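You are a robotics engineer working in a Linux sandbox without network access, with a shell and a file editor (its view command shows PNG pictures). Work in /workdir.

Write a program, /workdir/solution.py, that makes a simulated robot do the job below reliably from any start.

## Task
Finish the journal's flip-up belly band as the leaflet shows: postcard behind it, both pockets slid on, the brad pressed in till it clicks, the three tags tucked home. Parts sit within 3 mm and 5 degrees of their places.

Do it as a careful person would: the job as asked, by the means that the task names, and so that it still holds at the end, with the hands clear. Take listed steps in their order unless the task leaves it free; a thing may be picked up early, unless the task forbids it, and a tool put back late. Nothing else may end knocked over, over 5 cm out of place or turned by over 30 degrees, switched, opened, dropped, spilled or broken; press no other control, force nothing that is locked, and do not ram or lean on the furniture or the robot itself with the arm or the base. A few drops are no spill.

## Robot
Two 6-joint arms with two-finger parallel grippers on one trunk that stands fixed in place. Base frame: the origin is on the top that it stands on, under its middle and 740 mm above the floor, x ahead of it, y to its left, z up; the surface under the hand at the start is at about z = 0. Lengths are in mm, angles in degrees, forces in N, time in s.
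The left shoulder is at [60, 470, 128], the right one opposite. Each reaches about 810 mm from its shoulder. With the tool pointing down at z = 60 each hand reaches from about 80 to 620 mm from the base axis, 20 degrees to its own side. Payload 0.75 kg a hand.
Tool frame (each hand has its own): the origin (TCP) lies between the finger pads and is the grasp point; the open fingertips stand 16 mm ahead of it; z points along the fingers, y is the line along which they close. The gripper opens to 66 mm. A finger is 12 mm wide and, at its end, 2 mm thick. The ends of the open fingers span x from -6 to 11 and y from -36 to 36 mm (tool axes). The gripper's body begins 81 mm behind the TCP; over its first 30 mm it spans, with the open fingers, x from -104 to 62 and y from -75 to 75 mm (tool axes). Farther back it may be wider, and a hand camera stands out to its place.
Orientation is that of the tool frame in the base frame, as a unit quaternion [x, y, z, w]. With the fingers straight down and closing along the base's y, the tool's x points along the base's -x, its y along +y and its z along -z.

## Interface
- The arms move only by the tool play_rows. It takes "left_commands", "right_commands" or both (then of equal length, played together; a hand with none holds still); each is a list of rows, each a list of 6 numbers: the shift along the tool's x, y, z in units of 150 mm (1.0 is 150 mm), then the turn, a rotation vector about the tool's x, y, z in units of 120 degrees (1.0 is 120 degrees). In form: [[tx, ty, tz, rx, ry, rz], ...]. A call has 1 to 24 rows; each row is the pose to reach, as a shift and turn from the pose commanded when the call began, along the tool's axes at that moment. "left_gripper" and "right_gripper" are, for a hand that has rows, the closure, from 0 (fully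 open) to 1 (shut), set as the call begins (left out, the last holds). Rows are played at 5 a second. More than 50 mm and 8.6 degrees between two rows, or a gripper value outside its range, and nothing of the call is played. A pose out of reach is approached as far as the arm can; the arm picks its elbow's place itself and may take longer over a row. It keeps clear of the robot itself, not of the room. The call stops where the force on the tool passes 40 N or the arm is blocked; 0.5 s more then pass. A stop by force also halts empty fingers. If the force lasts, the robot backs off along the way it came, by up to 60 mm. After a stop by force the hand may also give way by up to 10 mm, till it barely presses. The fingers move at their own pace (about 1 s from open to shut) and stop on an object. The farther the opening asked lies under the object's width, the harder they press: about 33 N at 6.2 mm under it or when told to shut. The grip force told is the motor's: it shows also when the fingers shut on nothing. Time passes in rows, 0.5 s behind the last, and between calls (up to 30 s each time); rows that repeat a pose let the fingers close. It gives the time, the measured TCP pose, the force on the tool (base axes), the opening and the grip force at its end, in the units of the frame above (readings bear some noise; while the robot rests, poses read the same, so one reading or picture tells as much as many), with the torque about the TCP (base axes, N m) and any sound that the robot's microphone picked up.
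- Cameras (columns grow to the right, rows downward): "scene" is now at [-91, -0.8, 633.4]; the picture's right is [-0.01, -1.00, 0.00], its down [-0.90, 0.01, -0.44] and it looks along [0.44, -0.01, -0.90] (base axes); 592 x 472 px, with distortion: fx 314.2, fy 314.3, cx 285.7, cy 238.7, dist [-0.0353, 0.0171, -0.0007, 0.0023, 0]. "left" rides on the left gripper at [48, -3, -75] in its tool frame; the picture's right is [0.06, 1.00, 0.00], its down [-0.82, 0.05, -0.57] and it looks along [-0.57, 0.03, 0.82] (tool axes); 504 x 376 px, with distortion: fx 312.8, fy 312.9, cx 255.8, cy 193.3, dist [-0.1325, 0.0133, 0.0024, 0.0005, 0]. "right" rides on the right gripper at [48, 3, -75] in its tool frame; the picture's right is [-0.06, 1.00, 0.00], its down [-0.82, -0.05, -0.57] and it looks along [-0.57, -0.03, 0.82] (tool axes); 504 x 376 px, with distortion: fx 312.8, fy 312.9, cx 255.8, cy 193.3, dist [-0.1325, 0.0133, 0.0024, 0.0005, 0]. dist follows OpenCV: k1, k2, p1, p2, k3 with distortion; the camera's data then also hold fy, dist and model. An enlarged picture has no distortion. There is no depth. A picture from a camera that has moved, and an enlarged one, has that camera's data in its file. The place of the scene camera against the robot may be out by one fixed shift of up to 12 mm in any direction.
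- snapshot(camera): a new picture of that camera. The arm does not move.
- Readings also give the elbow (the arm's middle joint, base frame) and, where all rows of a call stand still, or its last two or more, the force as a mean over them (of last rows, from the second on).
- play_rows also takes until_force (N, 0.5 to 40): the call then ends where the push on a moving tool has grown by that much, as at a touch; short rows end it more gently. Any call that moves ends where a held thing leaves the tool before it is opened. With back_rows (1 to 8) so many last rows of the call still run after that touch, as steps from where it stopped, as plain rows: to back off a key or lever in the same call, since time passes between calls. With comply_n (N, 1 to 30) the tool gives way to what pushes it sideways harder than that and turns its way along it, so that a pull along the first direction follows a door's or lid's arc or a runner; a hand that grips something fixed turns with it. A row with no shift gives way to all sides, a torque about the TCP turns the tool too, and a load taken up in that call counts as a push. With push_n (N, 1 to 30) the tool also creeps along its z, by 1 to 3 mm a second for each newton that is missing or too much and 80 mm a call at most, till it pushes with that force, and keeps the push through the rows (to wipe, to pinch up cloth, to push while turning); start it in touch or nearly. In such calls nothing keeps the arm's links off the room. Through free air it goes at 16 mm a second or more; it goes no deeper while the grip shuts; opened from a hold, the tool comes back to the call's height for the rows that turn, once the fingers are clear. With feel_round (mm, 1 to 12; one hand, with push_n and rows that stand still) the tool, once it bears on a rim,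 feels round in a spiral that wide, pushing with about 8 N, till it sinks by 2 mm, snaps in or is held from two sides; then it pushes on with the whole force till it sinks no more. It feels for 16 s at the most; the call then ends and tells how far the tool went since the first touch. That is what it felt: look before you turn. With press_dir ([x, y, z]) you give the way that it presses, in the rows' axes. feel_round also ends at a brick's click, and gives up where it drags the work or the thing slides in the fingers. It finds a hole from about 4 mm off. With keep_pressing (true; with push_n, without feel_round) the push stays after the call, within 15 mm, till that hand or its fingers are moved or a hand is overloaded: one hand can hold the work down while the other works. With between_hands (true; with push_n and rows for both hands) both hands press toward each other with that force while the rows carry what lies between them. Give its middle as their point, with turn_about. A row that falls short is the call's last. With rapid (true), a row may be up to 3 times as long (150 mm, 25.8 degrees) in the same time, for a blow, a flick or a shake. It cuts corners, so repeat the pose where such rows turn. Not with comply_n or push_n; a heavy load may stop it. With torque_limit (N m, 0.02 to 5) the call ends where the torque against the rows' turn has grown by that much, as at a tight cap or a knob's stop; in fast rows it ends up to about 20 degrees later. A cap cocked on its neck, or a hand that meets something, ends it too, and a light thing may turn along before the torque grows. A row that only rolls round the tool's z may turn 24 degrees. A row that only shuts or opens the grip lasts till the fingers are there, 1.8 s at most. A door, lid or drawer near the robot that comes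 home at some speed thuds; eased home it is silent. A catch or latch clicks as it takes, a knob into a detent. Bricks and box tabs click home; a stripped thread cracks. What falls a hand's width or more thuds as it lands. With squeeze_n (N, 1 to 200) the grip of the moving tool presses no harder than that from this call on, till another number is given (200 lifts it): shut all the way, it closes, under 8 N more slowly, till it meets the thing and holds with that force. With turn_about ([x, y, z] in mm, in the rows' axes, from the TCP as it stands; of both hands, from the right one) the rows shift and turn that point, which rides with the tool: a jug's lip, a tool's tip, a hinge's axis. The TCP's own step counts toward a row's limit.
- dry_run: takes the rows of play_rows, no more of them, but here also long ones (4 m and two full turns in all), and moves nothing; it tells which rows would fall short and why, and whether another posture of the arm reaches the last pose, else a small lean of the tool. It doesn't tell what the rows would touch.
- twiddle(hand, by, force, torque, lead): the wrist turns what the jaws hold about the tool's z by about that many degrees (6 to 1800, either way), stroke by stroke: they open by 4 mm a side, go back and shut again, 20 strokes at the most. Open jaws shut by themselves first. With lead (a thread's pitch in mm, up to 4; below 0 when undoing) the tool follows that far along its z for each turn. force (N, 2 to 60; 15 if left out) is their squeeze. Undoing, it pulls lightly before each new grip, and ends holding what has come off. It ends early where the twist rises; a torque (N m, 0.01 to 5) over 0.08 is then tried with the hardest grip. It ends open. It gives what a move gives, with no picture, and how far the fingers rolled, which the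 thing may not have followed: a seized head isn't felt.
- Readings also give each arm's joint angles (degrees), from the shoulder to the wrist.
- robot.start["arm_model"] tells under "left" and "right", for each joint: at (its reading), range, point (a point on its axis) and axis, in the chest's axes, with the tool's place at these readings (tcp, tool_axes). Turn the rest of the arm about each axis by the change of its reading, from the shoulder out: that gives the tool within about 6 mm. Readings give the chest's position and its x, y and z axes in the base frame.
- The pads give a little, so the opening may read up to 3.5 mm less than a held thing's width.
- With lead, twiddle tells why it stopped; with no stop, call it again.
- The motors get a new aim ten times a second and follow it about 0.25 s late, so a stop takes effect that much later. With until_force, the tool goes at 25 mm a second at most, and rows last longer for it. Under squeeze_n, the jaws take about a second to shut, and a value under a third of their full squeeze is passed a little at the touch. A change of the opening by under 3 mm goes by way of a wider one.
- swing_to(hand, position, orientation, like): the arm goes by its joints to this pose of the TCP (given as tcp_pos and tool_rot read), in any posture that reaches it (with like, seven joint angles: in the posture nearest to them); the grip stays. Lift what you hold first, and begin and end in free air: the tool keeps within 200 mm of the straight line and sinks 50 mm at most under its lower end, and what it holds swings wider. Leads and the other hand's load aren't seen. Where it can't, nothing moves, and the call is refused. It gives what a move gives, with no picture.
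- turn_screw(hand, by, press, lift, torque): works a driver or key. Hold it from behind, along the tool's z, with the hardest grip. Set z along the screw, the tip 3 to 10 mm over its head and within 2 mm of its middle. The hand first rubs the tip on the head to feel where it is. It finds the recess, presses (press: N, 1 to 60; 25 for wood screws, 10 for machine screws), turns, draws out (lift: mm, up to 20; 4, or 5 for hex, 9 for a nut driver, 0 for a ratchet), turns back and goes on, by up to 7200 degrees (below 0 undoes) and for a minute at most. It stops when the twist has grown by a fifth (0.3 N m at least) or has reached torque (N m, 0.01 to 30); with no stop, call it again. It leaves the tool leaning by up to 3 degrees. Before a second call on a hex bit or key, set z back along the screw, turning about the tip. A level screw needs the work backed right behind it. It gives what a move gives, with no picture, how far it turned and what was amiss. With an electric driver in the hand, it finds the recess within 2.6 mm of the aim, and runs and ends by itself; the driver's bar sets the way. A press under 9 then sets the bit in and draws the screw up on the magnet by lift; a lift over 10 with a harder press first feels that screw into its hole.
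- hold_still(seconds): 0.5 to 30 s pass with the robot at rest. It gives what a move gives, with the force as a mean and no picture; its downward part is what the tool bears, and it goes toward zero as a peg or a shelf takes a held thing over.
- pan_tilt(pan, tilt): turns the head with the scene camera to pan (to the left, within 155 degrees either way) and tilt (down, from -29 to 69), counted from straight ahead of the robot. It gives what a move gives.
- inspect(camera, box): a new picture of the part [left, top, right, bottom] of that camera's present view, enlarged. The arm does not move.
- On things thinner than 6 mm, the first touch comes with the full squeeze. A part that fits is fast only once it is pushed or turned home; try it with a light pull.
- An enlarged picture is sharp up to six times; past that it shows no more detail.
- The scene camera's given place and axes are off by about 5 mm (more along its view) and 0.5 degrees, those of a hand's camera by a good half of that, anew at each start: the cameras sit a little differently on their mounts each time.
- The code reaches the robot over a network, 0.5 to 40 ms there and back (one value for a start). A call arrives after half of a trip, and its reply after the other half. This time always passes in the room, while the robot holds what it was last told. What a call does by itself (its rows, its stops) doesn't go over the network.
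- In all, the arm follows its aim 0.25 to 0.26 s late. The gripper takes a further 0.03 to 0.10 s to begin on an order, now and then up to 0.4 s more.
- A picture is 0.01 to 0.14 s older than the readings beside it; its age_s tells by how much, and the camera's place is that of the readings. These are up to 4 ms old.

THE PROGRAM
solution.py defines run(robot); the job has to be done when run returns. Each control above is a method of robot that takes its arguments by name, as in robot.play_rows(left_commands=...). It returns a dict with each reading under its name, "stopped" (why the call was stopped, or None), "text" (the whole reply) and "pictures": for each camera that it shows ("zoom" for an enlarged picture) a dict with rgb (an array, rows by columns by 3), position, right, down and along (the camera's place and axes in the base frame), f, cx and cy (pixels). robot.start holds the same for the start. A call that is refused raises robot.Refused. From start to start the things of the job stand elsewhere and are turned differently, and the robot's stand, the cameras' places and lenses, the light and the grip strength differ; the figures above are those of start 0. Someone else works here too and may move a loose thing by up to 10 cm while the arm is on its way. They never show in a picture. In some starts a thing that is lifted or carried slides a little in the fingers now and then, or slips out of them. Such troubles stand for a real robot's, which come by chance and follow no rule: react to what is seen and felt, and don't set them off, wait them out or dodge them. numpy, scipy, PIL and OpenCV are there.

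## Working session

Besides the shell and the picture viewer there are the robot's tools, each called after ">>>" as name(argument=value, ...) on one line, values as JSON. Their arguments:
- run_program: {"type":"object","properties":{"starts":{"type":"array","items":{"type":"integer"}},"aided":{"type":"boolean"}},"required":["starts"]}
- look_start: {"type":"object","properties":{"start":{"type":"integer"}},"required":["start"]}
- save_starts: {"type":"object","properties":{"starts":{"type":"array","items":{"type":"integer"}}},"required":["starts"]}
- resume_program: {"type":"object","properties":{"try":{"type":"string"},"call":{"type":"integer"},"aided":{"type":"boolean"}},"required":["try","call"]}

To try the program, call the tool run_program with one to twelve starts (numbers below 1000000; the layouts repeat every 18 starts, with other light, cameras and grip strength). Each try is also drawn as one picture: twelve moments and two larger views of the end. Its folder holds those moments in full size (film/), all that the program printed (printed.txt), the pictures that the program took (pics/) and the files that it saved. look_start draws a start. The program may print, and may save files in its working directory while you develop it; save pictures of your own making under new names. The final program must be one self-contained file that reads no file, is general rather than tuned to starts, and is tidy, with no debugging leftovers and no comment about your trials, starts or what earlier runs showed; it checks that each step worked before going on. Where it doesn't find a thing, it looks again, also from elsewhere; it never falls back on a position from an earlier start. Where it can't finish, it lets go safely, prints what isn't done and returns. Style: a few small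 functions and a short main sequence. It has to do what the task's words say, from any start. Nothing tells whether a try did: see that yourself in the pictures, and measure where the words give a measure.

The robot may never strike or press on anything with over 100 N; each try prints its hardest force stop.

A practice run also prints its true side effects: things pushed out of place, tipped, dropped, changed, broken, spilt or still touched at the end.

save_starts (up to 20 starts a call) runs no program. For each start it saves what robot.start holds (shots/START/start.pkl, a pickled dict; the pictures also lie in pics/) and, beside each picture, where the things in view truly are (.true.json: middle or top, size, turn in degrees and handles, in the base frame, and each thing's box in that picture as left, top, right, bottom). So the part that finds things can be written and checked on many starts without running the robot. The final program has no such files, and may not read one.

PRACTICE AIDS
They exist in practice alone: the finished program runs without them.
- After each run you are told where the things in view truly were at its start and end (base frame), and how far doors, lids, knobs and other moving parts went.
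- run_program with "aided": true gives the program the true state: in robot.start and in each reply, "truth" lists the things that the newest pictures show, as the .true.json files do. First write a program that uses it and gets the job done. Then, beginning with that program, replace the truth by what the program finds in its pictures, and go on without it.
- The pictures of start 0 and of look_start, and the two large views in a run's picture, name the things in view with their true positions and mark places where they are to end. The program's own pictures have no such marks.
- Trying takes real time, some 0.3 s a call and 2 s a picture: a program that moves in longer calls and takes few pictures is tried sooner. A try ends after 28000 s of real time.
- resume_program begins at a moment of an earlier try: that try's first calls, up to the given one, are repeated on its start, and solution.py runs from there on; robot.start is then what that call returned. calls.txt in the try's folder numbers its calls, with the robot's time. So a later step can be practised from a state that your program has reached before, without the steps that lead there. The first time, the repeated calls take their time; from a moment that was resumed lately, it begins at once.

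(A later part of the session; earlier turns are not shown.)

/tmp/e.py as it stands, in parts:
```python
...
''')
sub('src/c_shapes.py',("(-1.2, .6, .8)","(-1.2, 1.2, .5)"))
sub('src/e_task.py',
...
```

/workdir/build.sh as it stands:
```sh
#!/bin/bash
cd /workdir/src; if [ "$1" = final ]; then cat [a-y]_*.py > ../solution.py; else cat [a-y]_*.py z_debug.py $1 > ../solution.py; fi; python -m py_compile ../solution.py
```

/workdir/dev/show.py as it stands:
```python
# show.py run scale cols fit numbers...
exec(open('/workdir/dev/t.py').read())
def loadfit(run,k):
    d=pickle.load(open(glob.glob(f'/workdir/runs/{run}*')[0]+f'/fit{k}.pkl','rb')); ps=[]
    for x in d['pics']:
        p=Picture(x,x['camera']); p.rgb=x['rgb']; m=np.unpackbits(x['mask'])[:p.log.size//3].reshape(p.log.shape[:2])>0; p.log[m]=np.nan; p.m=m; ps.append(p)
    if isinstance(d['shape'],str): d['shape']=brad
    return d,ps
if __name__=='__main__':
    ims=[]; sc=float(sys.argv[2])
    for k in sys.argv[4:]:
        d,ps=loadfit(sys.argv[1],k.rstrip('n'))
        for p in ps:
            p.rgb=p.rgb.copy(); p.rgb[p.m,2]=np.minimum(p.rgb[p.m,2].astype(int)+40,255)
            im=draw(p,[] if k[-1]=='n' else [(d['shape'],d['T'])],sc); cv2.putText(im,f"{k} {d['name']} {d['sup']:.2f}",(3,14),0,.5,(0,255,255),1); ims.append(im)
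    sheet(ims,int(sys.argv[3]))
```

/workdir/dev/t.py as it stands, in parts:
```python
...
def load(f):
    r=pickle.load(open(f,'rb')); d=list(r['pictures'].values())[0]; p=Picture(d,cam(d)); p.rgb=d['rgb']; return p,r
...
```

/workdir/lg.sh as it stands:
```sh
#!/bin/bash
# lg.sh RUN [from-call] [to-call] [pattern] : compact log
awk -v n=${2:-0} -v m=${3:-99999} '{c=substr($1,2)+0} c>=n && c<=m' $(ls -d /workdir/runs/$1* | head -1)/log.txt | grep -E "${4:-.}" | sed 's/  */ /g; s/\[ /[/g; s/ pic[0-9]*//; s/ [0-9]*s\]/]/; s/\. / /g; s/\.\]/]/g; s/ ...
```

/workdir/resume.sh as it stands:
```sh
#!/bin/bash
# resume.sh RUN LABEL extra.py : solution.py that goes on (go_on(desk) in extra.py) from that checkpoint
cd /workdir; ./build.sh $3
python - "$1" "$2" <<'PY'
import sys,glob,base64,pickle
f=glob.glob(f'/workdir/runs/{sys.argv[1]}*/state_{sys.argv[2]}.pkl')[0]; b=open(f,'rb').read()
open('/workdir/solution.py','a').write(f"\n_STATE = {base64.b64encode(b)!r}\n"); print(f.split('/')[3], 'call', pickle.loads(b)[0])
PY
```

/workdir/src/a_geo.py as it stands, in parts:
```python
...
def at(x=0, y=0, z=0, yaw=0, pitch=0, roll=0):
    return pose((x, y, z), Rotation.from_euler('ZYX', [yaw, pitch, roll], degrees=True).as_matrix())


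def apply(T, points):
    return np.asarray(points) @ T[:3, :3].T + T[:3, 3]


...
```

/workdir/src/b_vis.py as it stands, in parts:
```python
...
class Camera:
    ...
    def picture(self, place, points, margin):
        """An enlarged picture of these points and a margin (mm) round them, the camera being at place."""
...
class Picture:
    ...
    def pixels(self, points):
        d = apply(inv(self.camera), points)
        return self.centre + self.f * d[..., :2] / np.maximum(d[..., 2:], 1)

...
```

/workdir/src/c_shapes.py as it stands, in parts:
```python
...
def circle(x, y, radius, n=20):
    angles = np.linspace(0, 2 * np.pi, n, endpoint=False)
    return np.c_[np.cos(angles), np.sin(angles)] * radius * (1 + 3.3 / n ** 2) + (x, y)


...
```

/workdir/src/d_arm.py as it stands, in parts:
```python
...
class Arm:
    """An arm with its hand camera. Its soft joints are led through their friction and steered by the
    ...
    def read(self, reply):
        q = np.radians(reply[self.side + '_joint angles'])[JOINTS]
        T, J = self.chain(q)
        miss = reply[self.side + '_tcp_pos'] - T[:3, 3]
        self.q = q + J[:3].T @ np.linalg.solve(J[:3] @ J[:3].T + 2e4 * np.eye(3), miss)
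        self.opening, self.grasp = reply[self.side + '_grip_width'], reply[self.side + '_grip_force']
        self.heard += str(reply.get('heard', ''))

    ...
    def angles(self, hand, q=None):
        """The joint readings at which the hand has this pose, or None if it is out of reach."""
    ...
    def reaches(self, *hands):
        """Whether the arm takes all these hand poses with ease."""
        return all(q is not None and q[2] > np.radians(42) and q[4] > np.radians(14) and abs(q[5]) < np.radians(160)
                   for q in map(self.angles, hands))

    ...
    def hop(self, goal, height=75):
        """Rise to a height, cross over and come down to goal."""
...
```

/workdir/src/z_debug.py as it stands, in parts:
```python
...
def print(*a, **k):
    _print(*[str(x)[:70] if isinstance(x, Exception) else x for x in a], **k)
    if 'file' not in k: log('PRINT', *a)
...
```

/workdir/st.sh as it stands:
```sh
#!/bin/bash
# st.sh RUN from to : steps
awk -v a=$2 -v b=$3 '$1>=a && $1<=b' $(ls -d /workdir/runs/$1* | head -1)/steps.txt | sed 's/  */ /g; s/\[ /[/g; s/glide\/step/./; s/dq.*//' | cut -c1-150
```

>>> run_program(starts=[0,1,5,7,9,16], aided=true)

```text
start 0: the program ran to its end; ended at 756 s after 761 calls; force stops 0; side effects: none; picture: runs/041_start0/film.png
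truly, at the start (base frame, mm): open journal middle [281.0, 88.0, 14.0], turned -102.0 degrees; fern postcard middle [219.0, -160.0, 20.0], turned -95.0 degrees; rose pocket middle [383.0, -143.0, 20.0], turned -95.0 degrees; blue pocket middle [303.0, -136.0, 20.0], turned -95.0 degrees; kraft button tag middle [388.0, -249.0, 20.0], turned -95.0 degrees; striped button tag middle [330.0, -244.0, 20.0], turned -95.0 degrees; dotted button tag middle [273.0, -239.0, 20.0], turned -95.0 degrees; brass brad middle [200.0, -258.0, 20.0], turned -95.0 degrees; belly band middle [382.0, 5.0, 132.0], turned to 97.0 degrees (shut 0.0, open 150.0); belly band leaflet middle [571.0, 194.0, 133.0], turned -93.0 degrees; ephemera board middle [298.0, -196.0, 10.0], turned -95.0 degrees
truly, at the end (base frame, mm): open journal middle [283.0, 91.0, 14.0], turned -102.0 degrees; fern postcard middle [275.0, 31.0, 27.0], turned -103.0 degrees; rose pocket middle [319.0, 21.0, 29.0], turned -102.0 degrees; blue pocket middle [232.0, 40.0, 29.0], turned -102.0 degrees; kraft button tag middle [316.0, 6.0, 35.0], turned -101.0 degrees; striped button tag middle [228.0, 26.0, 35.0], turned -102.0 degrees; dotted button tag middle [243.0, 187.0, 27.0], turned -103.0 degrees; brass brad middle [179.0, 51.0, 29.0], turned -95.0 degrees; pink toddler t-shirt middle [338.0, 555.0, 23.0]; ephemera board middle [298.0, -197.0, 10.0], turned -95.0 degrees; belly band middle [270.0, 32.0, 28.0], turned to -0.0 degrees (shut 0.0, open 150.0)
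truly, parts that move: belly band turns from 0 (shut) to 150 (open) degrees: 97 at the start, -0 to 97.1 on the way, -0 at the end
the fingers do not get down to the postcard
The belly band is finished.
END fern 0.4,-0.4,0,-1; rose 1.0,-0.2,0,0; blue 0.5,0.7,0,0; brass 0.7,0.6,0,0; kraft 2.3,-0.0,0,1; striped 1.0,-0.3,0,0; dotted -0.3,0.9,0,-1 calls 760

start 1: the program ran to its end; ended at 642 s after 647 calls; force stops 0; side effects: none; picture: runs/041_start1/film.png
truly, at the start (base frame, mm): open journal middle [245.0, 65.0, 14.0], turned -91.0 degrees; fern postcard middle [168.0, -175.0, 20.0], turned -90.0 degrees; rose pocket middle [330.0, -145.0, 20.0], turned -90.0 degrees; blue pocket middle [250.0, -145.0, 20.0], turned -90.0 degrees; kraft button tag middle [344.0, -250.0, 20.0], turned -90.0 degrees; striped button tag middle [286.0, -250.0, 20.0], turned -90.0 degrees; dotted button tag middle [228.0, -250.0, 20.0], turned -90.0 degrees; brass brad middle [157.0, -275.0, 20.0], turned -90.0 degrees; belly band middle [361.0, 4.0, 132.0], turned to 97.0 degrees (shut 0.0, open 150.0); belly band leaflet middle [507.0, 172.0, 133.0], turned -91.0 degrees; ephemera board middle [250.0, -205.0, 10.0], turned -90.0 degrees
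truly, at the end (base frame, mm): open journal middle [254.0, 63.0, 14.0], turned -91.0 degrees; fern postcard middle [258.0, 4.0, 27.0], turned -91.0 degrees; rose pocket middle [303.0, 2.0, 29.0], turned -91.0 degrees; blue pocket middle [213.0, 3.0, 29.0], turned -91.0 degrees; kraft button tag middle [302.0, -12.0, 35.0], turned -91.0 degrees; striped button tag middle [212.0, -10.0, 35.0], turned -91.0 degrees; dotted button tag middle [196.0, 150.0, 27.0], turned -92.0 degrees; brass brad middle [159.0, 5.0, 29.0], turned -89.0 degrees; pink toddler t-shirt middle [288.0, 556.0, 23.0]; ephemera board middle [250.0, -205.0, 10.0], turned -90.0 degrees; belly band leaflet middle [507.0, 172.0, 133.0], turned -91.0 degrees
truly, parts that move: belly band turns from 0 (shut) to 150 (open) degrees: 97 at the start, -0 to 97.2 on the way, -0 at the end
The belly band is finished.
END fern -1.1,0.0,0,0; rose 0.1,0.1,0,0; blue 0.7,0.1,0,0; brass -0.4,0.0,0,0; kraft 0.2,-0.7,0,0; striped -0.3,-0.7,0,0; dotted -0.7,0.5,0,-1 calls 646

start 5: the program ran to its end; ended at 1030 s after 1063 calls; force stops 0; side effects: none; picture: runs/041_start5/film.png
truly, at the start (base frame, mm): open journal middle [219.0, 80.0, 14.0], turned -98.0 degrees; fern postcard middle [175.0, -182.0, 20.0], turned -88.0 degrees; rose pocket middle [336.0, -146.0, 20.0], turned -88.0 degrees; blue pocket middle [256.0, -149.0, 20.0], turned -88.0 degrees; kraft button tag middle [353.0, -251.0, 20.0], turned -88.0 degrees; striped button tag middle [295.0, -253.0, 20.0], turned -88.0 degrees; dotted button tag middle [237.0, -255.0, 20.0], turned -88.0 degrees; brass brad middle [167.0, -282.0, 20.0], turned -88.0 degrees; belly band middle [326.0, 5.0, 132.0], turned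 to 97.0 degrees (shut 0.0, open 150.0); ephemera board middle [258.0, -209.0, 10.0], turned -88.0 degrees; belly band leaflet middle [502.0, 242.0, 133.0], turned -88.0 degrees
truly, at the end (base frame, mm): open journal middle [252.0, 64.0, 14.0], turned -98.0 degrees; fern postcard middle [249.0, 4.0, 27.0], turned -99.0 degrees; rose pocket middle [293.0, -2.0, 29.0], turned -98.0 degrees; blue pocket middle [204.0, 10.0, 29.0], turned -98.0 degrees; kraft button tag middle [291.0, -16.0, 35.0], turned -97.0 degrees; striped button tag middle [202.0, -3.0, 35.0], turned -98.0 degrees; dotted button tag middle [204.0, 157.0, 27.0], turned -99.0 degrees; brass brad middle [151.0, 17.0, 29.0], turned -87.0 degrees; pink toddler t-shirt middle [288.0, 556.0, 23.0]; ephemera board middle [257.0, -209.0, 10.0], turned -88.0 degrees; belly band leaflet middle [502.0, 242.0, 133.0], turned -88.0 degrees
truly, parts that move: belly band turns from 0 (shut) to 150 (open) degrees: 97 at the start, -0 to 99.1 on the way, -0 at the end
the fingers do not get down to the postcard
the right arm was stopped (stopped in row 10 (right hand): the held th
the right hand has met something
the right arm was stopped (stopped in row 2 (right hand): the held thi
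The belly band is finished.
END fern -0.2,0.4,0,-1; rose -0.3,-0.2,0,0; blue 0.2,-0.0,0,0; brass 0.6,0.5,0,0; kraft -0.2,-0.2,0,1; striped -0.7,-0.2,0,0; dotted -0.1,-0.5,0,-1 calls 1062

start 7: the program ran to its end; ended at 519 s after 446 calls; force stops 0; side effects: none; picture: runs/041_start7/film.png
truly, at the start (base frame, mm): open journal middle [223.0, 71.0, 14.0], turned -95.0 degrees; fern postcard middle [168.0, -175.0, 20.0], turned -90.0 degrees; rose pocket middle [330.0, -145.0, 20.0], turned -90.0 degrees; blue pocket middle [250.0, -145.0, 20.0], turned -90.0 degrees; kraft button tag middle [344.0, -250.0, 20.0], turned -90.0 degrees; striped button tag middle [286.0, -250.0, 20.0], turned -90.0 degrees; dotted button tag middle [228.0, -250.0, 20.0], turned -90.0 degrees; brass brad middle [142.0, -238.0, 19.0], turned 175.0 degrees; belly band middle [335.0, 1.0, 132.0], turned to 97.0 degrees (shut 0.0, open 150.0); ephemera board middle [250.0, -205.0, 10.0], turned -90.0 degrees; belly band leaflet middle [504.0, 215.0, 133.0], turned -90.0 degrees
truly, at the end (base frame, mm): open journal middle [251.0, 69.0, 14.0], turned -95.0 degrees; fern postcard middle [250.0, 8.0, 27.0], turned -96.0 degrees; rose pocket middle [295.0, 4.0, 29.0], turned -95.0 degrees; blue pocket middle [206.0, 12.0, 29.0], turned -96.0 degrees; kraft button tag middle [344.0, -250.0, 20.0], turned -90.0 degrees; striped button tag middle [286.0, -250.0, 20.0], turned -90.0 degrees; dotted button tag middle [228.0, -250.0, 20.0], turned -90.0 degrees; brass brad middle [142.0, -237.0, 19.0], turned 174.0 degrees; pink toddler t-shirt middle [288.0, 556.0, 23.0]; ephemera board middle [250.0, -205.0, 10.0], turned -90.0 degrees; belly band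 leaflet middle [504.0, 215.0, 133.0], turned -90.0 degrees
truly, parts that move: belly band turns from 0 (shut) to 150 (open) degrees: 97 at the start, -0 to 98.2 on the way, -0 at the end
the right hand cannot reach [ 139. -235.   76.]
the right hand cannot reach [ 140. -236.   77.]
the right hand cannot reach [ 139. -235.   76.]
the right hand cannot reach [ 140. -236.   77.]
the right hand cannot reach [ 140. -236.   76.]
the right hand cannot reach [ 140. -236.   76.]
Not done: brad, kraft tag, striped tag, dotted tag
END fern 0.9,-0.7,0,-1; rose 0.9,-0.5,0,0; blue 0.7,0.1,0,-1; brass -; kraft -; striped -; dotted - calls 445

start 9: the program ran to its end; ended at 672 s after 678 calls; force stops 0; side effects: none; picture: runs/041_start9/film.png
truly, at the start (base frame, mm): open journal middle [237.0, 58.0, 14.0], turned -97.0 degrees; fern postcard middle [168.0, -175.0, 20.0], turned -90.0 degrees; rose pocket middle [330.0, -145.0, 20.0], turned -90.0 degrees; blue pocket middle [250.0, -145.0, 20.0], turned -90.0 degrees; kraft button tag middle [344.0, -250.0, 20.0], turned -90.0 degrees; striped button tag middle [286.0, -250.0, 20.0], turned -90.0 degrees; dotted button tag middle [228.0, -250.0, 20.0], turned -90.0 degrees; brass brad middle [139.0, -260.0, 20.0], turned 69.0 degrees; belly band middle [345.0, -15.0, 132.0], turned to 97.0 degrees (shut 0.0, open 150.0); belly band leaflet middle [519.0, 190.0, 133.0], turned -86.0 degrees; ephemera board middle [250.0, -205.0, 10.0], turned -90.0 degrees
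truly, at the end (base frame, mm): open journal middle [248.0, 54.0, 14.0], turned -97.0 degrees; fern postcard middle [245.0, -6.0, 27.0], turned -97.0 degrees; rose pocket middle [288.0, -12.0, 29.0], turned -97.0 degrees; blue pocket middle [199.0, -1.0, 29.0], turned -97.0 degrees; kraft button tag middle [287.0, -26.0, 35.0], turned -97.0 degrees; striped button tag middle [197.0, -14.0, 35.0], turned -97.0 degrees; dotted button tag middle [199.0, 148.0, 27.0], turned -97.0 degrees; brass brad middle [147.0, 7.0, 29.0], turned 69.0 degrees; pink toddler t-shirt middle [288.0, 556.0, 23.0]; ephemera board middle [250.0, -205.0, 10.0], turned -90.0 degrees; belly band leaflet middle [519.0, 190.0, 133.0], turned -86.0 degrees
truly, parts that move: belly band turns from 0 (shut) to 150 (open) degrees: 97 at the start, -0 to 97.5 on the way, -0 at the end
The belly band is finished.
END fern -0.1,-0.7,0,0; rose 0.6,-2.3,0,0; blue 0.6,-1.9,0,0; brass -1.0,-0.5,0,0; kraft 0.7,-1.5,0,0; striped -0.3,-2.3,0,0; dotted -2.0,-0.1,0,0 calls 677

start 16: the program ran to its end; ended at 598 s after 560 calls; force stops 0; side effects: none; picture: runs/041_start16/film.png
truly, at the start (base frame, mm): open journal middle [225.0, 76.0, 14.0], turned -106.0 degrees; fern postcard middle [178.0, -186.0, 20.0], turned -87.0 degrees; rose pocket middle [338.0, -147.0, 20.0], turned -87.0 degrees; blue pocket middle [258.0, -151.0, 20.0], turned -87.0 degrees; kraft button tag middle [358.0, -251.0, 20.0], turned -87.0 degrees; striped button tag middle [300.0, -254.0, 20.0], turned -87.0 degrees; dotted button tag middle [244.0, -256.0, 20.0], turned -84.0 degrees; brass brad middle [220.0, -297.0, 19.0], turned -138.0 degrees; belly band middle [322.0, -13.0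, 132.0], turned to 97.0 degrees (shut 0.0, open 150.0); belly band leaflet middle [514.0, 260.0, 133.0], turned -87.0 degrees; ephemera board middle [262.0, -211.0, 10.0], turned -87.0 degrees
truly, at the end (base frame, mm): open journal middle [256.0, 99.0, 14.0], turned -102.0 degrees; fern postcard middle [248.0, 40.0, 27.0], turned -103.0 degrees; rose pocket middle [294.0, 30.0, 29.0], turned -101.0 degrees; blue pocket middle [205.0, 49.0, 29.0], turned -102.0 degrees; kraft button tag middle [358.0, -251.0, 20.0], turned -87.0 degrees; striped button tag middle [300.0, -254.0, 20.0], turned -87.0 degrees; dotted button tag middle [244.0, -256.0, 20.0], turned -83.0 degrees; brass brad middle [637.0, -156.0, 8.0], turned 15.0 degrees; pink toddler t-shirt middle [288.0, 555.0, 23.0]; ephemera board middle [262.0, -211.0, 10.0], turned -87.0 degrees; belly band leaflet middle [514.0, 260.0, 133.0], turned -87.0 degrees; belly band middle [243.0, 41.0, 28.0], turned to -0.0 degrees (shut 0.0, open 150.0)
truly, parts that move: belly band turns from 0 (shut) to 150 (open) degrees: 97 at the start, -0 to 150 on the way, -0 at the end
the right arm was stopped (stopped in row 5 (right hand): the held thi
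the left hand cannot reach [324.  34.  75.]
the right arm was stopped (stopped in row 11 (right hand): the held th
the right arm was stopped (out of reach)
the right arm was stopped (out of reach)
the right arm was stopped (out of reach)
the right arm was stopped (out of reach)
Not done: brad, kraft tag, striped tag, dotted tag
END fern -0.6,-0.6,0,-1; rose -0.4,1.5,0,1; blue -0.5,0.5,0,0; brass -; kraft -; striped -; dotted - calls 559
```

```bash
cd /workdir; cp src_bak3/b_vis.py src/b_vis.py; sed -i "s#sub('src/#sub('#" /tmp/e.py; python /tmp/e.py && ./build.sh && grep -c 'def locate' solution.py; ./lg.sh 041_start16 330 9999 'PRINT|NOTE|brad|CHECK' | head -70
```

```text
1
[350] CHECKPOINT blue
[427] CHECKPOINT postcard2
[433] CHECKPOINT rose2
[448] fit123 study_brad sup 0.63 at [-0.1 0.1 -0.1 5.7 1.6 1 ] d [-0.1 0.1 -0.1 0.9 1.6 5.7]
[448] fit124 study_brad sup 0.83 at [-0 -0 0 167.9 0.7 179.5] d [-0 -0 0 0.5 -0.8 -12.1]
[451] fit125 observe brad sup 0.85 at [223.7 -298.6 16.8 -134.3 1.2 -179.5] d [-1.7 -0.5 0.2 0.1 -0.3 -0.3]
[453] fit126 observe brad sup 0.86 at [223.8 -298.8 16.5 -135.7 2.3 -179.4] d [0 -0.2 -0.3 0.7 -1 -1.4]
[468] true brass brad [220.0, -298.0, 43.0] -154.0 179 [32.0, 54.0]
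[468] fit127 check brad sup 1.00 at [225.5 -298.3 39.1 -136.5 4.7 -179.5] d [1.7 1.6 -2.4 1.7 -1.4 0.3]
[471] true brass brad [316.0, -5.0, 123.0] -110.0 149 [109.0, 137.0]
[471] fit128 check brad sup 0.96 at [323 -3.5 122.2 -91.4 37.8 179.6] d [-0.1 -1.4 -0 1 0.8 -0.5]
[471] PRINT the left hand cannot reach [324 34 75]
[472] fit129 check brad sup 0.96 at [323 -3.8 122.2 -92.7 38.3 178.8] d [-0 -0.3 0 0.5 0.6 -0.8]
[476] true brass brad [218.0, -298.0, 30.0] -151.0 175 [19.0, 42.0]
[476] fit130 check brad sup 1.00 at [223.7 -297.4 25.9 -136 2.3 -179.6] d [0.9 0.8 -1.3 0 0 -0.1]
[485] true brass brad [219.0, -301.0, 19.0] -151.0 180 [8.0, 29.0]
[499] fit133 study_brad sup 0.71 at [0 0 -0.1 0 -0.3 0.7] d [0 0 -0.1 0.7 -0.3 0 ]
[499] fit134 study_brad sup 0.96 at [0 0.1 -0.1 174.1 0.6 -179.9] d [0 0.1 -0.1 -0.1 -0.6 -5.9]
[502] fit135 observe brad sup 0.82 at [222.8 -301.8 16.7 -134.3 0.8 -179 ] d [-1 -0.8 0.3 0.1 -0.6 -0.2]
[504] fit136 observe brad sup 0.89 at [222.4 -301.8 15.9 -135.2 2.2 -179.2] d [-0.4 -0.1 -0.8 1.1 -0.8 -0.9]
[525] true brass brad [219.0, -302.0, 40.0] -151.0 178 [30.0, 51.0]
[525] fit137 check brad sup 1.00 at [224.6 -301.2 36.4 -136.9 4.8 178.7] d [2 2.6 -0.6 3.6 -0.1 -1 ]
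[527] NOTE {'heard': 'thud'}
[527] PRINT the right arm was stopped (stopped in row 11 (right hand): the held th
[532] true brass brad [637.0, -156.0, 8.0] 15.0 92 [-2.0, 18.0]
[537] PRINT the right arm was stopped (out of reach)
[544] PRINT the right arm was stopped (out of reach)
[551] PRINT the right arm was stopped (out of reach)
[558] PRINT the right arm was stopped (out of reach)
[559] CHECKPOINT brad
[559] PRINT Not done: brad, kraft tag, striped tag, dotted tag
[559] PRINT END fern -0.6,-0.6,0,-1; rose -0.4,1.5,0,1; blue -0.5,0.5,0,0; brass -; kraft -; striped -; dotted - calls 559
```

View /workdir/runs/041_start16/film.png

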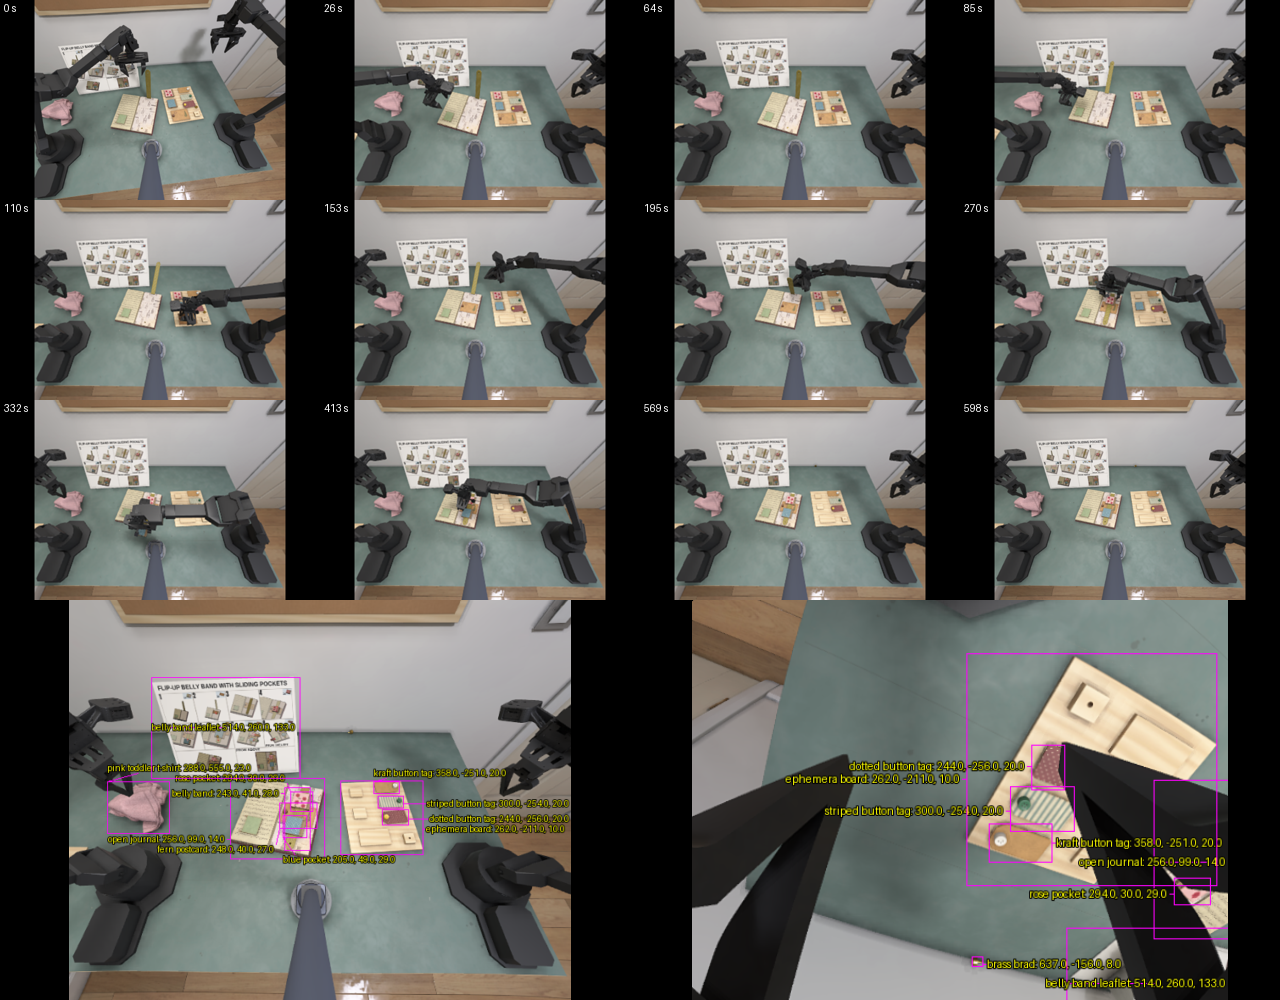

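```bash
cd /workdir; cat > src/x1.py <<'E'
def go_on(desk):
    L, R = desk.left, desk.right
    R.hop(at(330, -130, 90, 0), 150)
    L.hop(at(330, 130, 190, -90, -50), 220)
    p = L.camera.picture(L.hand @ L.eye, apply(R.hand, [(-120, 0, 0), (120, 0, 220)]), 30)
    def grid(p, name):
        im = cv2.resize(p.rgb[..., ::-1], None, fx=2, fy=2, interpolation=cv2.INTER_CUBIC); im = (255 * (im / 255) ** 0.6).astype(np.uint8)
        for x in range(-120, 121, 20):
            for z in range(0, 221, 20):
                u = p.pixels(apply(R.hand, (x, 0, z))) * 2
                cv2.circle(im, tuple(int(v) for v in u), 3 if x == 0 or z % 100 == 0 else 1, (0, 255, 255), -1)
        cv2.imwrite(name, im[::-1, ::-1])
    grid(p, 'side.png')
E
./resume.sh 041_start1 right x1.py
```

```text
041_start1 call 53
```

>>> resume_program(try="041_start1", call=53, aided=true)

```text
start 1: the program ran to its end; ended at 75 s after 6 calls; force stops 0; side effects: none; picture: runs/042_start1/film.png
truly, at the start (base frame, mm): open journal middle [245.0, 65.0, 14.0], turned -91.0 degrees; fern postcard middle [168.0, -175.0, 20.0], turned -90.0 degrees; rose pocket middle [330.0, -145.0, 20.0], turned -90.0 degrees; blue pocket middle [250.0, -145.0, 20.0], turned -90.0 degrees; kraft button tag middle [344.0, -250.0, 20.0], turned -90.0 degrees; striped button tag middle [286.0, -250.0, 20.0], turned -90.0 degrees; dotted button tag middle [228.0, -250.0, 20.0], turned -90.0 degrees; brass brad middle [157.0, -275.0, 20.0], turned -90.0 degrees; belly band middle [361.0, 4.0, 132.0], turned to 97.0 degrees (shut 0.0, open 150.0); belly band leaflet middle [507.0, 172.0, 133.0], turned -91.0 degrees; ephemera board middle [250.0, -205.0, 10.0], turned -90.0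 degrees
truly, at the end (base frame, mm): open journal middle [245.0, 65.0, 14.0], turned -91.0 degrees; fern postcard middle [168.0, -175.0, 20.0], turned -90.0 degrees; rose pocket middle [330.0, -145.0, 20.0], turned -90.0 degrees; blue pocket middle [250.0, -145.0, 20.0], turned -90.0 degrees; kraft button tag middle [344.0, -250.0, 20.0], turned -90.0 degrees; striped button tag middle [286.0, -250.0, 20.0], turned -90.0 degrees; dotted button tag middle [228.0, -250.0, 20.0], turned -90.0 degrees; brass brad middle [157.0, -275.0, 20.0], turned -90.0 degrees; belly band middle [361.0, 4.0, 132.0], turned to 97.0 degrees (shut 0.0, open 150.0); ephemera board middle [250.0, -205.0, 10.0], turned -90.0 degrees; belly band leaflet middle [507.0, 172.0, 133.0], turned -91.0 degrees
truly, parts that move: belly band turns from 0 (shut) to 150 (open) degrees: 97 at the start, 97 to 97 on the way, 97 at the end
END fern -; rose -; blue -; brass -; kraft -; striped -; dotted - calls 58
```

View /workdir/runs/042_start1/side.png

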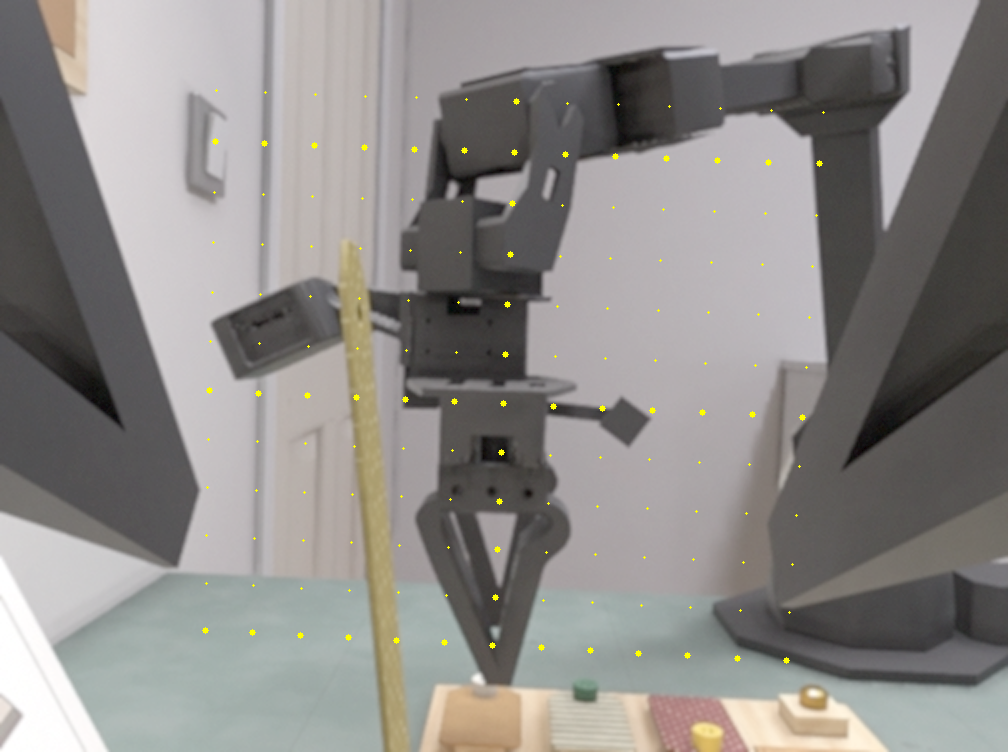

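```bash
cd /workdir; cat > dev/r4.py <<'E'
exec(open('/workdir/dev/t.py').read()); exec(open('/workdir/src/d_arm.py').read())
class R: start=pickle.load(open('/workdir/shots/0/start.pkl','rb'))
a=Arm(R,'right'); print(np.degrees(a.range).round().tolist())
for nm,p,leans in [('hole',(150,17,33),(40,-52)),('hole',(185,60,33),(40,-52)),('stand',(168,-175,22),(-50,38)),('stand',(219,-160,22),(-50,38))]:
  for lean in leans:
    o=[]
    for h in range(-180,180,30):
        H=at(*p,h,lean); q=a.angles(H)
        o.append(f"{h}:"+('-' if q is None else ('*' if a.reaches(H,H@at(z=50)) else '')+','.join(f'{x:.0f}' for x in np.degrees(q)[2:])))
    print(nm,p,lean,' '.join(o))
E
python dev/r4.py; ./st.sh 041_start16 533 540; ./st.sh 041_start7 395 404
```

```text
[[-175.0, 175.0], [-104.0, 70.0], [2.0, 178.0], [-175.0, 175.0], [-105.0, 126.0], [-175.0, 175.0]]
hole (150, 17, 33) 40 -180:*82,-42,73,-67 -150:*103,-53,47,-80 -120:*116,-59,20,-102 -90:117,51,12,119 -60:*108,56,39,85 -30:*89,45,65,71 0:*64,36,90,58 30:26,28,119,46 60:- 90:- 120:- 150:55,-33,98,-55
hole (150, 17, 33) -52 -180:*60,45,98,-123 -150:- -120:- -90:- -60:- -30:48,-42,107,125 0:*82,-53,78,120 30:*106,-71,51,118 60:*122,-108,24,128 90:*124,132,17,-143 120:*112,79,42,-119 150:*90,57,70,-119
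hole (185, 60, 33) 40 -180:*67,-42,75,-75 -150:*91,-49,47,-89 -120:*104,-46,20,-119 -90:*105,41,17,126 -60:*93,50,44,91 -30:*71,43,72,76 0:31,36,104,67 30:- 60:- 90:- 120:- 150:-
hole (185, 60, 33) -52 -180:- -150:- -120:- -90:- -60:- -30:- 0:*68,-53,79,112 30:*96,-69,48,110 60:*111,-102,19,118 90:*112,110,16,-123 120:*98,72,45,-110 150:*72,55,75,-112
stand (168, -175, 22) -50 -180:*108,34,86,-148 -150:*94,20,99,-159 -120:- -90:89,-10,104,169 -60:*99,-25,95,155 -30:*114,-39,80,145 0:*131,-57,64,140 30:*149,-84,46,141 60:161,-144,27,160 90:*158,117,33,-149 120:*143,73,52,-140 150:*125,50,70,-141
stand (168, -175, 22) 38 -180:*131,-48,56,-52 -150:*145,-66,37,-63 -120:154,-97,11,-69 -90:*152,83,20,70 -60:*141,59,44,59 -30:*126,43,62,48 0:*112,29,77,36 30:*100,17,88,22 60:*95,4,94,6 90:*96,-9,92,-12 120:*104,-21,85,-27 150:*116,-34,72,-41
stand (219, -160, 22) -50 -180:*96,32,92,-147 -150:82,18,105,-160 -120:- -90:80,-15,107,163 -60:*93,-29,95,149 -30:*110,-44,78,140 0:*129,-63,59,136 30:*146,-95,39,139 60:- 90:*149,104,35,-142 120:*133,68,56,-136 150:*114,47,75,-139
stand (219, -160, 22) 38 -180:*128,-51,52,-58 -150:*142,-70,30,-69 -120:148,-122,3,-54 -90:*144,75,26,71 -60:*131,55,48,60 -30:*115,39,67,49 0:*100,27,82,36 30:*89,14,94,20 60:*84,1,99,2 90:*87,-12,95,-17 120:*98,-24,85,-33 150:*112,-37,70,-46
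538 r park/move at [192.4 -426.2 244.5 31.1 0.4 1.1] w 65.9 g 0 F [-1.7 -0.4 -4.5]
400 r hop/move at [103.2 -238.4 71.7 12.9 -34.7 -0.8] w 66.0 g 0 F [0.8 -2.5 0.4]
401 r hop/move at [103.5 -238.2 50.2 12.9 -35. -0.8] w 66.0 g 0 F [0.5 0.6 2.2]
404 r hop/move at [104.5 -239.8 71.2 13.3 -35.4 -1.3] w 66.0 g 0 F [-0.6 0.9 -4.5]
```

```bash
cd /workdir; python - <<'E'
import json,glob
f=glob.glob('shots/1/pics/*scene*.true.json') or glob.glob('shots/1/**/*.true.json',recursive=True); d=json.load(open(f[0])); d=d if isinstance(d,list) else d[list(d)[0]]
for t in d:
    if t['name'] in('ephemera board','belly band leaflet','brass brad','open journal'): print(t)
E
python dev/show.py 041_start1 1.2 2 $(./lg.sh 041_start1 0 20 'fit.*(blue|kraft)' | grep -o 'fit[0-9]*' | tr -d 'fit' | head -2 | sed 's/$/n/'); ./lg.sh 041_start5 0 9999 'PRINT|NOTE|CHECK' | cut -c1-90 | tr '\n' ';'; ./lg.sh 041_start16 0 330 'PRINT|NOTE|true (open|belly)'| cut -c1-90 | tr '\n' ';'
```

```text
[20] CHECKPOINT get_ready;[35] CHECKPOINT left;[53] CHECKPOINT right;[93] PRINT the fingers do not get down to the postcard;[128] PRINT the right arm was stopped (stopped in row 10 (right hand): the held th;[189] CHECKPOINT postcard;[210] CHECKPOINT band;[240] PRINT the right hand has met something;[321] PRINT the right arm was stopped (stopped in row 2 (right hand): the held thi;[369] CHECKPOINT rose;[448] CHECKPOINT blue;[457] CHECKPOINT postcard2;[463] CHECKPOINT rose2;[549] NOTE {'heard': 'snap'};[556] CHECKPOINT brad;[646] CHECKPOINT kraft;[730] CHECKPOINT striped;[857] CHECKPOINT dotted;[1010] CHECKPOINT postcard22;[1055] CHECKPOINT kraft2;[1062] CHECKPOINT striped2;[1062] PRINT The belly band is finished.;[1062] PRINT END fern -0.2,0.4,0,-1; rose -0.3,-0.2,0,0; blue 0.2,-0.0,0,0; brass 0.6,0.5,;[66] true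 open journal [262.0, 140.0, 14.0] -102.0 0 [0.0, 28.0];[74] true open journal [255.0, 99.0, 14.0] -102.0 0 [0.0, 28.0];[81] true belly band [434.0, 1.0, 80.0] 150.0;[167] true open journal [255.0, 100.0, 14.0] -102.0 0 [0.0, 28.0];[167] true belly band [242.0, 41.0, 28.0] -0.0;[220] true belly band [242.0, 41.0, 28.0] 0.1;[223] true belly band [242.0, 41.0, 31.0] 2.1;[226] true open journal [256.0, 99.0, 14.0] -102.0 0 [0.0, 28.0];[226] true belly band [242.0, 41.0, 30.0] 1.4;[229] true belly band [243.0, 40.0, 33.0] 3.3;[230] true belly band [243.0, 40.0, 33.0] 3.2;[232] true belly band [243.0, 40.0, 36.0] 4.8;[242] true belly band [243.0, 41.0, 28.0] -0.0;[278] PRINT the right arm was stopped (stopped in row 5 (right hand): the held thi;[330] true belly band [243.0, 41.0, 31.0] 2.1;Traceback (most recent call last):
  File "<stdin>", line 3, in <module>
TypeError: 'float' object is not iterable
```

View /workdir/pics/a.png

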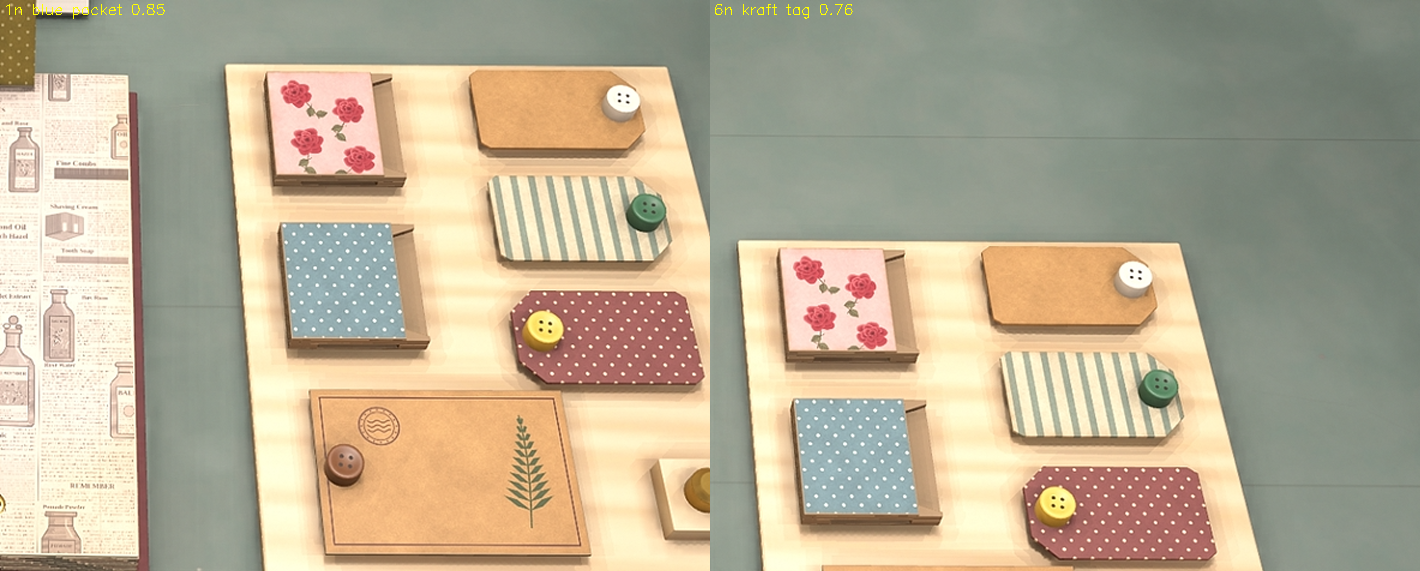

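```bash
cd /workdir; f=$(find shots/1 -name '*scene*.true.json' | head -1); python - $f <<'E'
import json,sys
d=json.load(open(sys.argv[1])); print({k:type(v).__name__ for k,v in d.items()})
for v in d.values():
    if isinstance(v,list):
        for t in v:
            if isinstance(t,dict) and t.get('name') in('ephemera board','belly band leaflet','open journal'): print(t)
E
./lg.sh 041_start5 857 1062 'LOOK|NOTST|rel|true (fern|rose|kraft)' | cut -c1-80 | head -60
```

```text
{'time_s': 'float', 'things': 'list'}
{'name': 'open journal', 'centre': [245.0, 65.0, 14.0], 'size': [244.0, 236.0, 28.0], 'yaw': -91.0, 'tilt': 0, 'foot_top_z': [0.0, 28.0], 'box': [238, 169, 330, 252]}
{'name': 'belly band leaflet', 'centre': [507.0, 172.0, 133.0], 'size': [420.0, 193.0, 265.0], 'yaw': -91.0, 'tilt': 0, 'foot_top_z': [0.0, 265.0], 'box': [191, 37, 350, 172]}
{'name': 'ephemera board', 'centre': [250.0, -205.0, 10.0], 'size': [210.0, 250.0, 20.0], 'yaw': -90.0, 'tilt': 0, 'foot_top_z': [0.0, 20.0], 'box': [336, 182, 411, 268]}
[862] LOOK postcard [-2.5 0.3 -0.4 -0.5 -0.8 0 ]
[876] true fern postcard [250.0, 5.0, 28.0] -98.0 0 [22.0, 33.0]
[876] true kraft [291.0, -17.0, 35.0] -98.0 0 [30.0, 41.0]
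[877] rel postcard [-1.2 1.4 2.2 -0.2 -1.9 -0.2] slide_home
[883] true fern postcard [249.0, 4.0, 28.0] -98.0 0 [22.0, 33.0]
[883] true kraft [291.0, -16.0, 35.0] -98.0 0 [30.0, 40.0]
[884] rel postcard [0.6 -0.2 1.6 0.3 -0.7 -0.9] slide_home
[895] true fern postcard [249.0, 5.0, 27.0] -98.0 0 [22.0, 33.0]
[895] true rose pocket [294.0, -3.0, 29.0] -98.0 0 [24.0, 34.0]
[896] LOOK postcard [-2.7 -0 -0.3 -0.4 -0.9 0.2]
[917] true fern postcard [248.0, 5.0, 28.0] -97.0 0 [23.0, 33.0]
[917] true kraft [291.0, -16.0, 35.0] -98.0 0 [30.0, 41.0]
[918] rel postcard [-1.4 -1.1 2.9 -0 -2.3 -0.5] slide_home
[921] true fern postcard [248.0, 3.0, 27.0] -98.0 0 [22.0, 33.0]
[921] true kraft [291.0, -16.0, 35.0] -98.0 0 [30.0, 40.0]
[922] rel postcard [1.6 -1 1.7 0 -0.6 -1 ] slide_home
[928] true fern postcard [250.0, 4.0, 28.0] -98.0 1 [22.0, 34.0]
[928] true rose pocket [294.0, -3.0, 30.0] -98.0 1 [24.0, 35.0]
[928] true kraft [292.0, -16.0, 36.0] -98.0 1 [30.0, 42.0]
[929] rel postcard [0.9 -0.1 2.4 0.4 -0.1 -0.4] slide_home
[940] true fern postcard [248.0, 6.0, 27.0] -98.0 0 [22.0, 33.0]
[940] true rose pocket [294.0, -2.0, 29.0] -98.0 0 [24.0, 34.0]
[940] true kraft [292.0, -16.0, 35.0] -98.0 0 [30.0, 40.0]
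[941] LOOK postcard [-3.1 -1 0.3 -0.1 -1.5 0 ]
[956] true fern postcard [248.0, 7.0, 28.0] -98.0 0 [22.0, 33.0]
[956] true kraft [292.0, -16.0, 35.0] -98.0 0 [30.0, 41.0]
[957] rel postcard [-2.4 -0.9 3.2 0.7 -2.4 -0.6] slide_home
[962] true fern postcard [248.0, 4.0, 27.0] -99.0 0 [22.0, 33.0]
[962] true kraft [292.0, -15.0, 35.0] -98.0 0 [30.0, 40.0]
[963] rel postcard [0.3 -0.8 1.7 -0 -1 -0.5] slide_home
[974] true fern postcard [246.0, 4.0, 27.0] -98.0 0 [22.0, 33.0]
[974] true rose pocket [295.0, -2.0, 29.0] -98.0 0 [24.0, 34.0]
[975] LOOK postcard [-1 -3 -0.5 -0.7 -0.5 0.1]
[992] true fern postcard [246.0, 4.0, 27.0] -99.0 0 [22.0, 33.0]
[993] rel postcard [-0.1 -2.5 1.2 -0.4 -1 -0.4] slide_home
[996] true fern postcard [249.0, 5.0, 27.0] -98.0 0 [22.0, 33.0]
[997] rel postcard [0.1 0.2 2.2 0.5 -1.3 -0.7] slide_home
[1007] true fern postcard [249.0, 4.0, 27.0] -99.0 0 [22.0, 33.0]
[1008] LOOK postcard [-1.6 -0 -0.6 -1 -0.6 0.1]
[1016] LOOK kraft tag [-0.7 -0.8 -0.8 -0.3 -2.1 1.4]
[1027] true rose pocket [294.0, -3.0, 29.0] -98.0 0 [24.0, 34.0]
[1027] true kraft [292.0, -16.0, 35.0] -98.0 0 [29.0, 40.0]
[1028] rel kraft tag [-0.7 0.5 -2.6 -0.3 -2 1.5] slide_home
[1035] true rose pocket [292.0, -3.0, 30.0] -97.0 2 [24.0, 36.0]
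[1035] true kraft [290.0, -18.0, 36.0] -97.0 2 [29.0, 43.0]
[1036] rel kraft tag [0.1 -0.2 -3 0.1 -0.8 0.9] slide_home
[1042] true rose pocket [293.0, -2.0, 30.0] -97.0 0 [25.0, 35.0]
[1042] true kraft [291.0, -18.0, 38.0] -97.0 0 [32.0, 43.0]
[1043] rel kraft tag [2.1 0.5 -0.1 0.4 -1.5 1.2] slide_home
[1045] true rose pocket [293.0, -2.0, 30.0] -98.0 1 [25.0, 36.0]
[1045] true kraft [291.0, -16.0, 37.0] -97.0 1 [31.0, 43.0]
[1046] rel kraft tag [0.1 0.7 -0.8 0.3 -1.4 0.8] slide_home
[1052] true rose pocket [293.0, -2.0, 29.0] -98.0 0 [24.0, 34.0]
[1052] true kraft [291.0, -16.0, 35.0] -97.0 0 [30.0, 40.0]
[1054] LOOK kraft tag [0.5 0.2 -0.6 0.7 -2.4 1.8]
[1061] LOOK striped tag [-0.7 -0.6 -1.9 0.1 -2.7 2.8]
```

```bash
cd /workdir; cat dev/acc.py; for r in 041_start0 041_start1 041_start5 041_start9; do echo $r; python dev/acc.py $r | cut -c1-100; done
```

```text
# acc.py RUN... : LOOK lines against the truth at that time
import sys,re,glob,numpy as np
G={'postcard':('fern postcard',60,5),'rose':('rose pocket',60,50),'blue':('blue pocket',60,-40),'kraft':('kraft button tag',74,50),'striped':('striped button tag',74,-40),'dotted':('dotted button tag',-85.3,-60)}
for run in sys.argv[1:]:
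  for d in sorted(glob.glob(f'/workdir/runs/{run}*')):
    t={};out=[]
    for l in open(d+'/log.txt'):
        m=re.search(r'true (.*?) \[(.*?)\] (\S+)',l)
        if m: t[m[1]]=(eval(m[2]),float(m[3]))
        m=re.search(r'TRUTH0 (.*)',l)
        if m: t.update(eval(m[1]))
        m=re.search(r'LOOK (\w+).*?\[(.*)\]',l)
        if m and 'open journal' in t and G[m[1]][0] in t:
            n,u,v=G[m[1]]; (J,y),(p,_)=t['open journal'],t[n]; c,s=np.cos(np.radians(y)),np.sin(np.radians(y)); dx,dy=p[0]-J[0],p[1]-J[1]
            e=np.array(m[2].split(),float); out.append(f"{m[1][:4]} {e[0]:.1f},{e[1]:.1f},z{e[2]:.1f}/{c*dx+s*dy-u:.1f},{-s*dx+c*dy-v:.1f}")
    print(d.split('/')[-1],'; '.join(out))
041_start0
041_start0 post 0.0,-3.9,z-0.4/0.2,-4.5; post -1.1,0.5,z-0.5/-0.8,0.4; rose -0.4,-0.7,z0.5/0.0,-0.4;
041_start1
041_start1 post -0.2,-0.4,z-0.5/-0.1,0.0; rose -0.3,-0.1,z0.5/0.1,0.1; blue -0.3,0.8,z-0.3/-0.3,0.0;
041_start16 post -0.7,-1.3,z-0.5/-0.6,-0.6; rose 0.0,0.3,z0.5/-0.2,0.5; blue -0.3,0.9,z-0.2/0.7,-0.3
041_start5
041_start5 post -1.2,0.4,z-0.4/-0.1,0.4; rose 0.0,-4.2,z0.6/0.5,-4.0; rose -0.2,-0.1,z0.6/-0.1,-0.0;
041_start9
041_start9 post -0.9,0.3,z-0.8/-0.2,0.3; rose -0.6,0.4,z0.8/-0.7,0.6; blue -0.6,0.8,z-0.5/-0.6,-1.1;
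```

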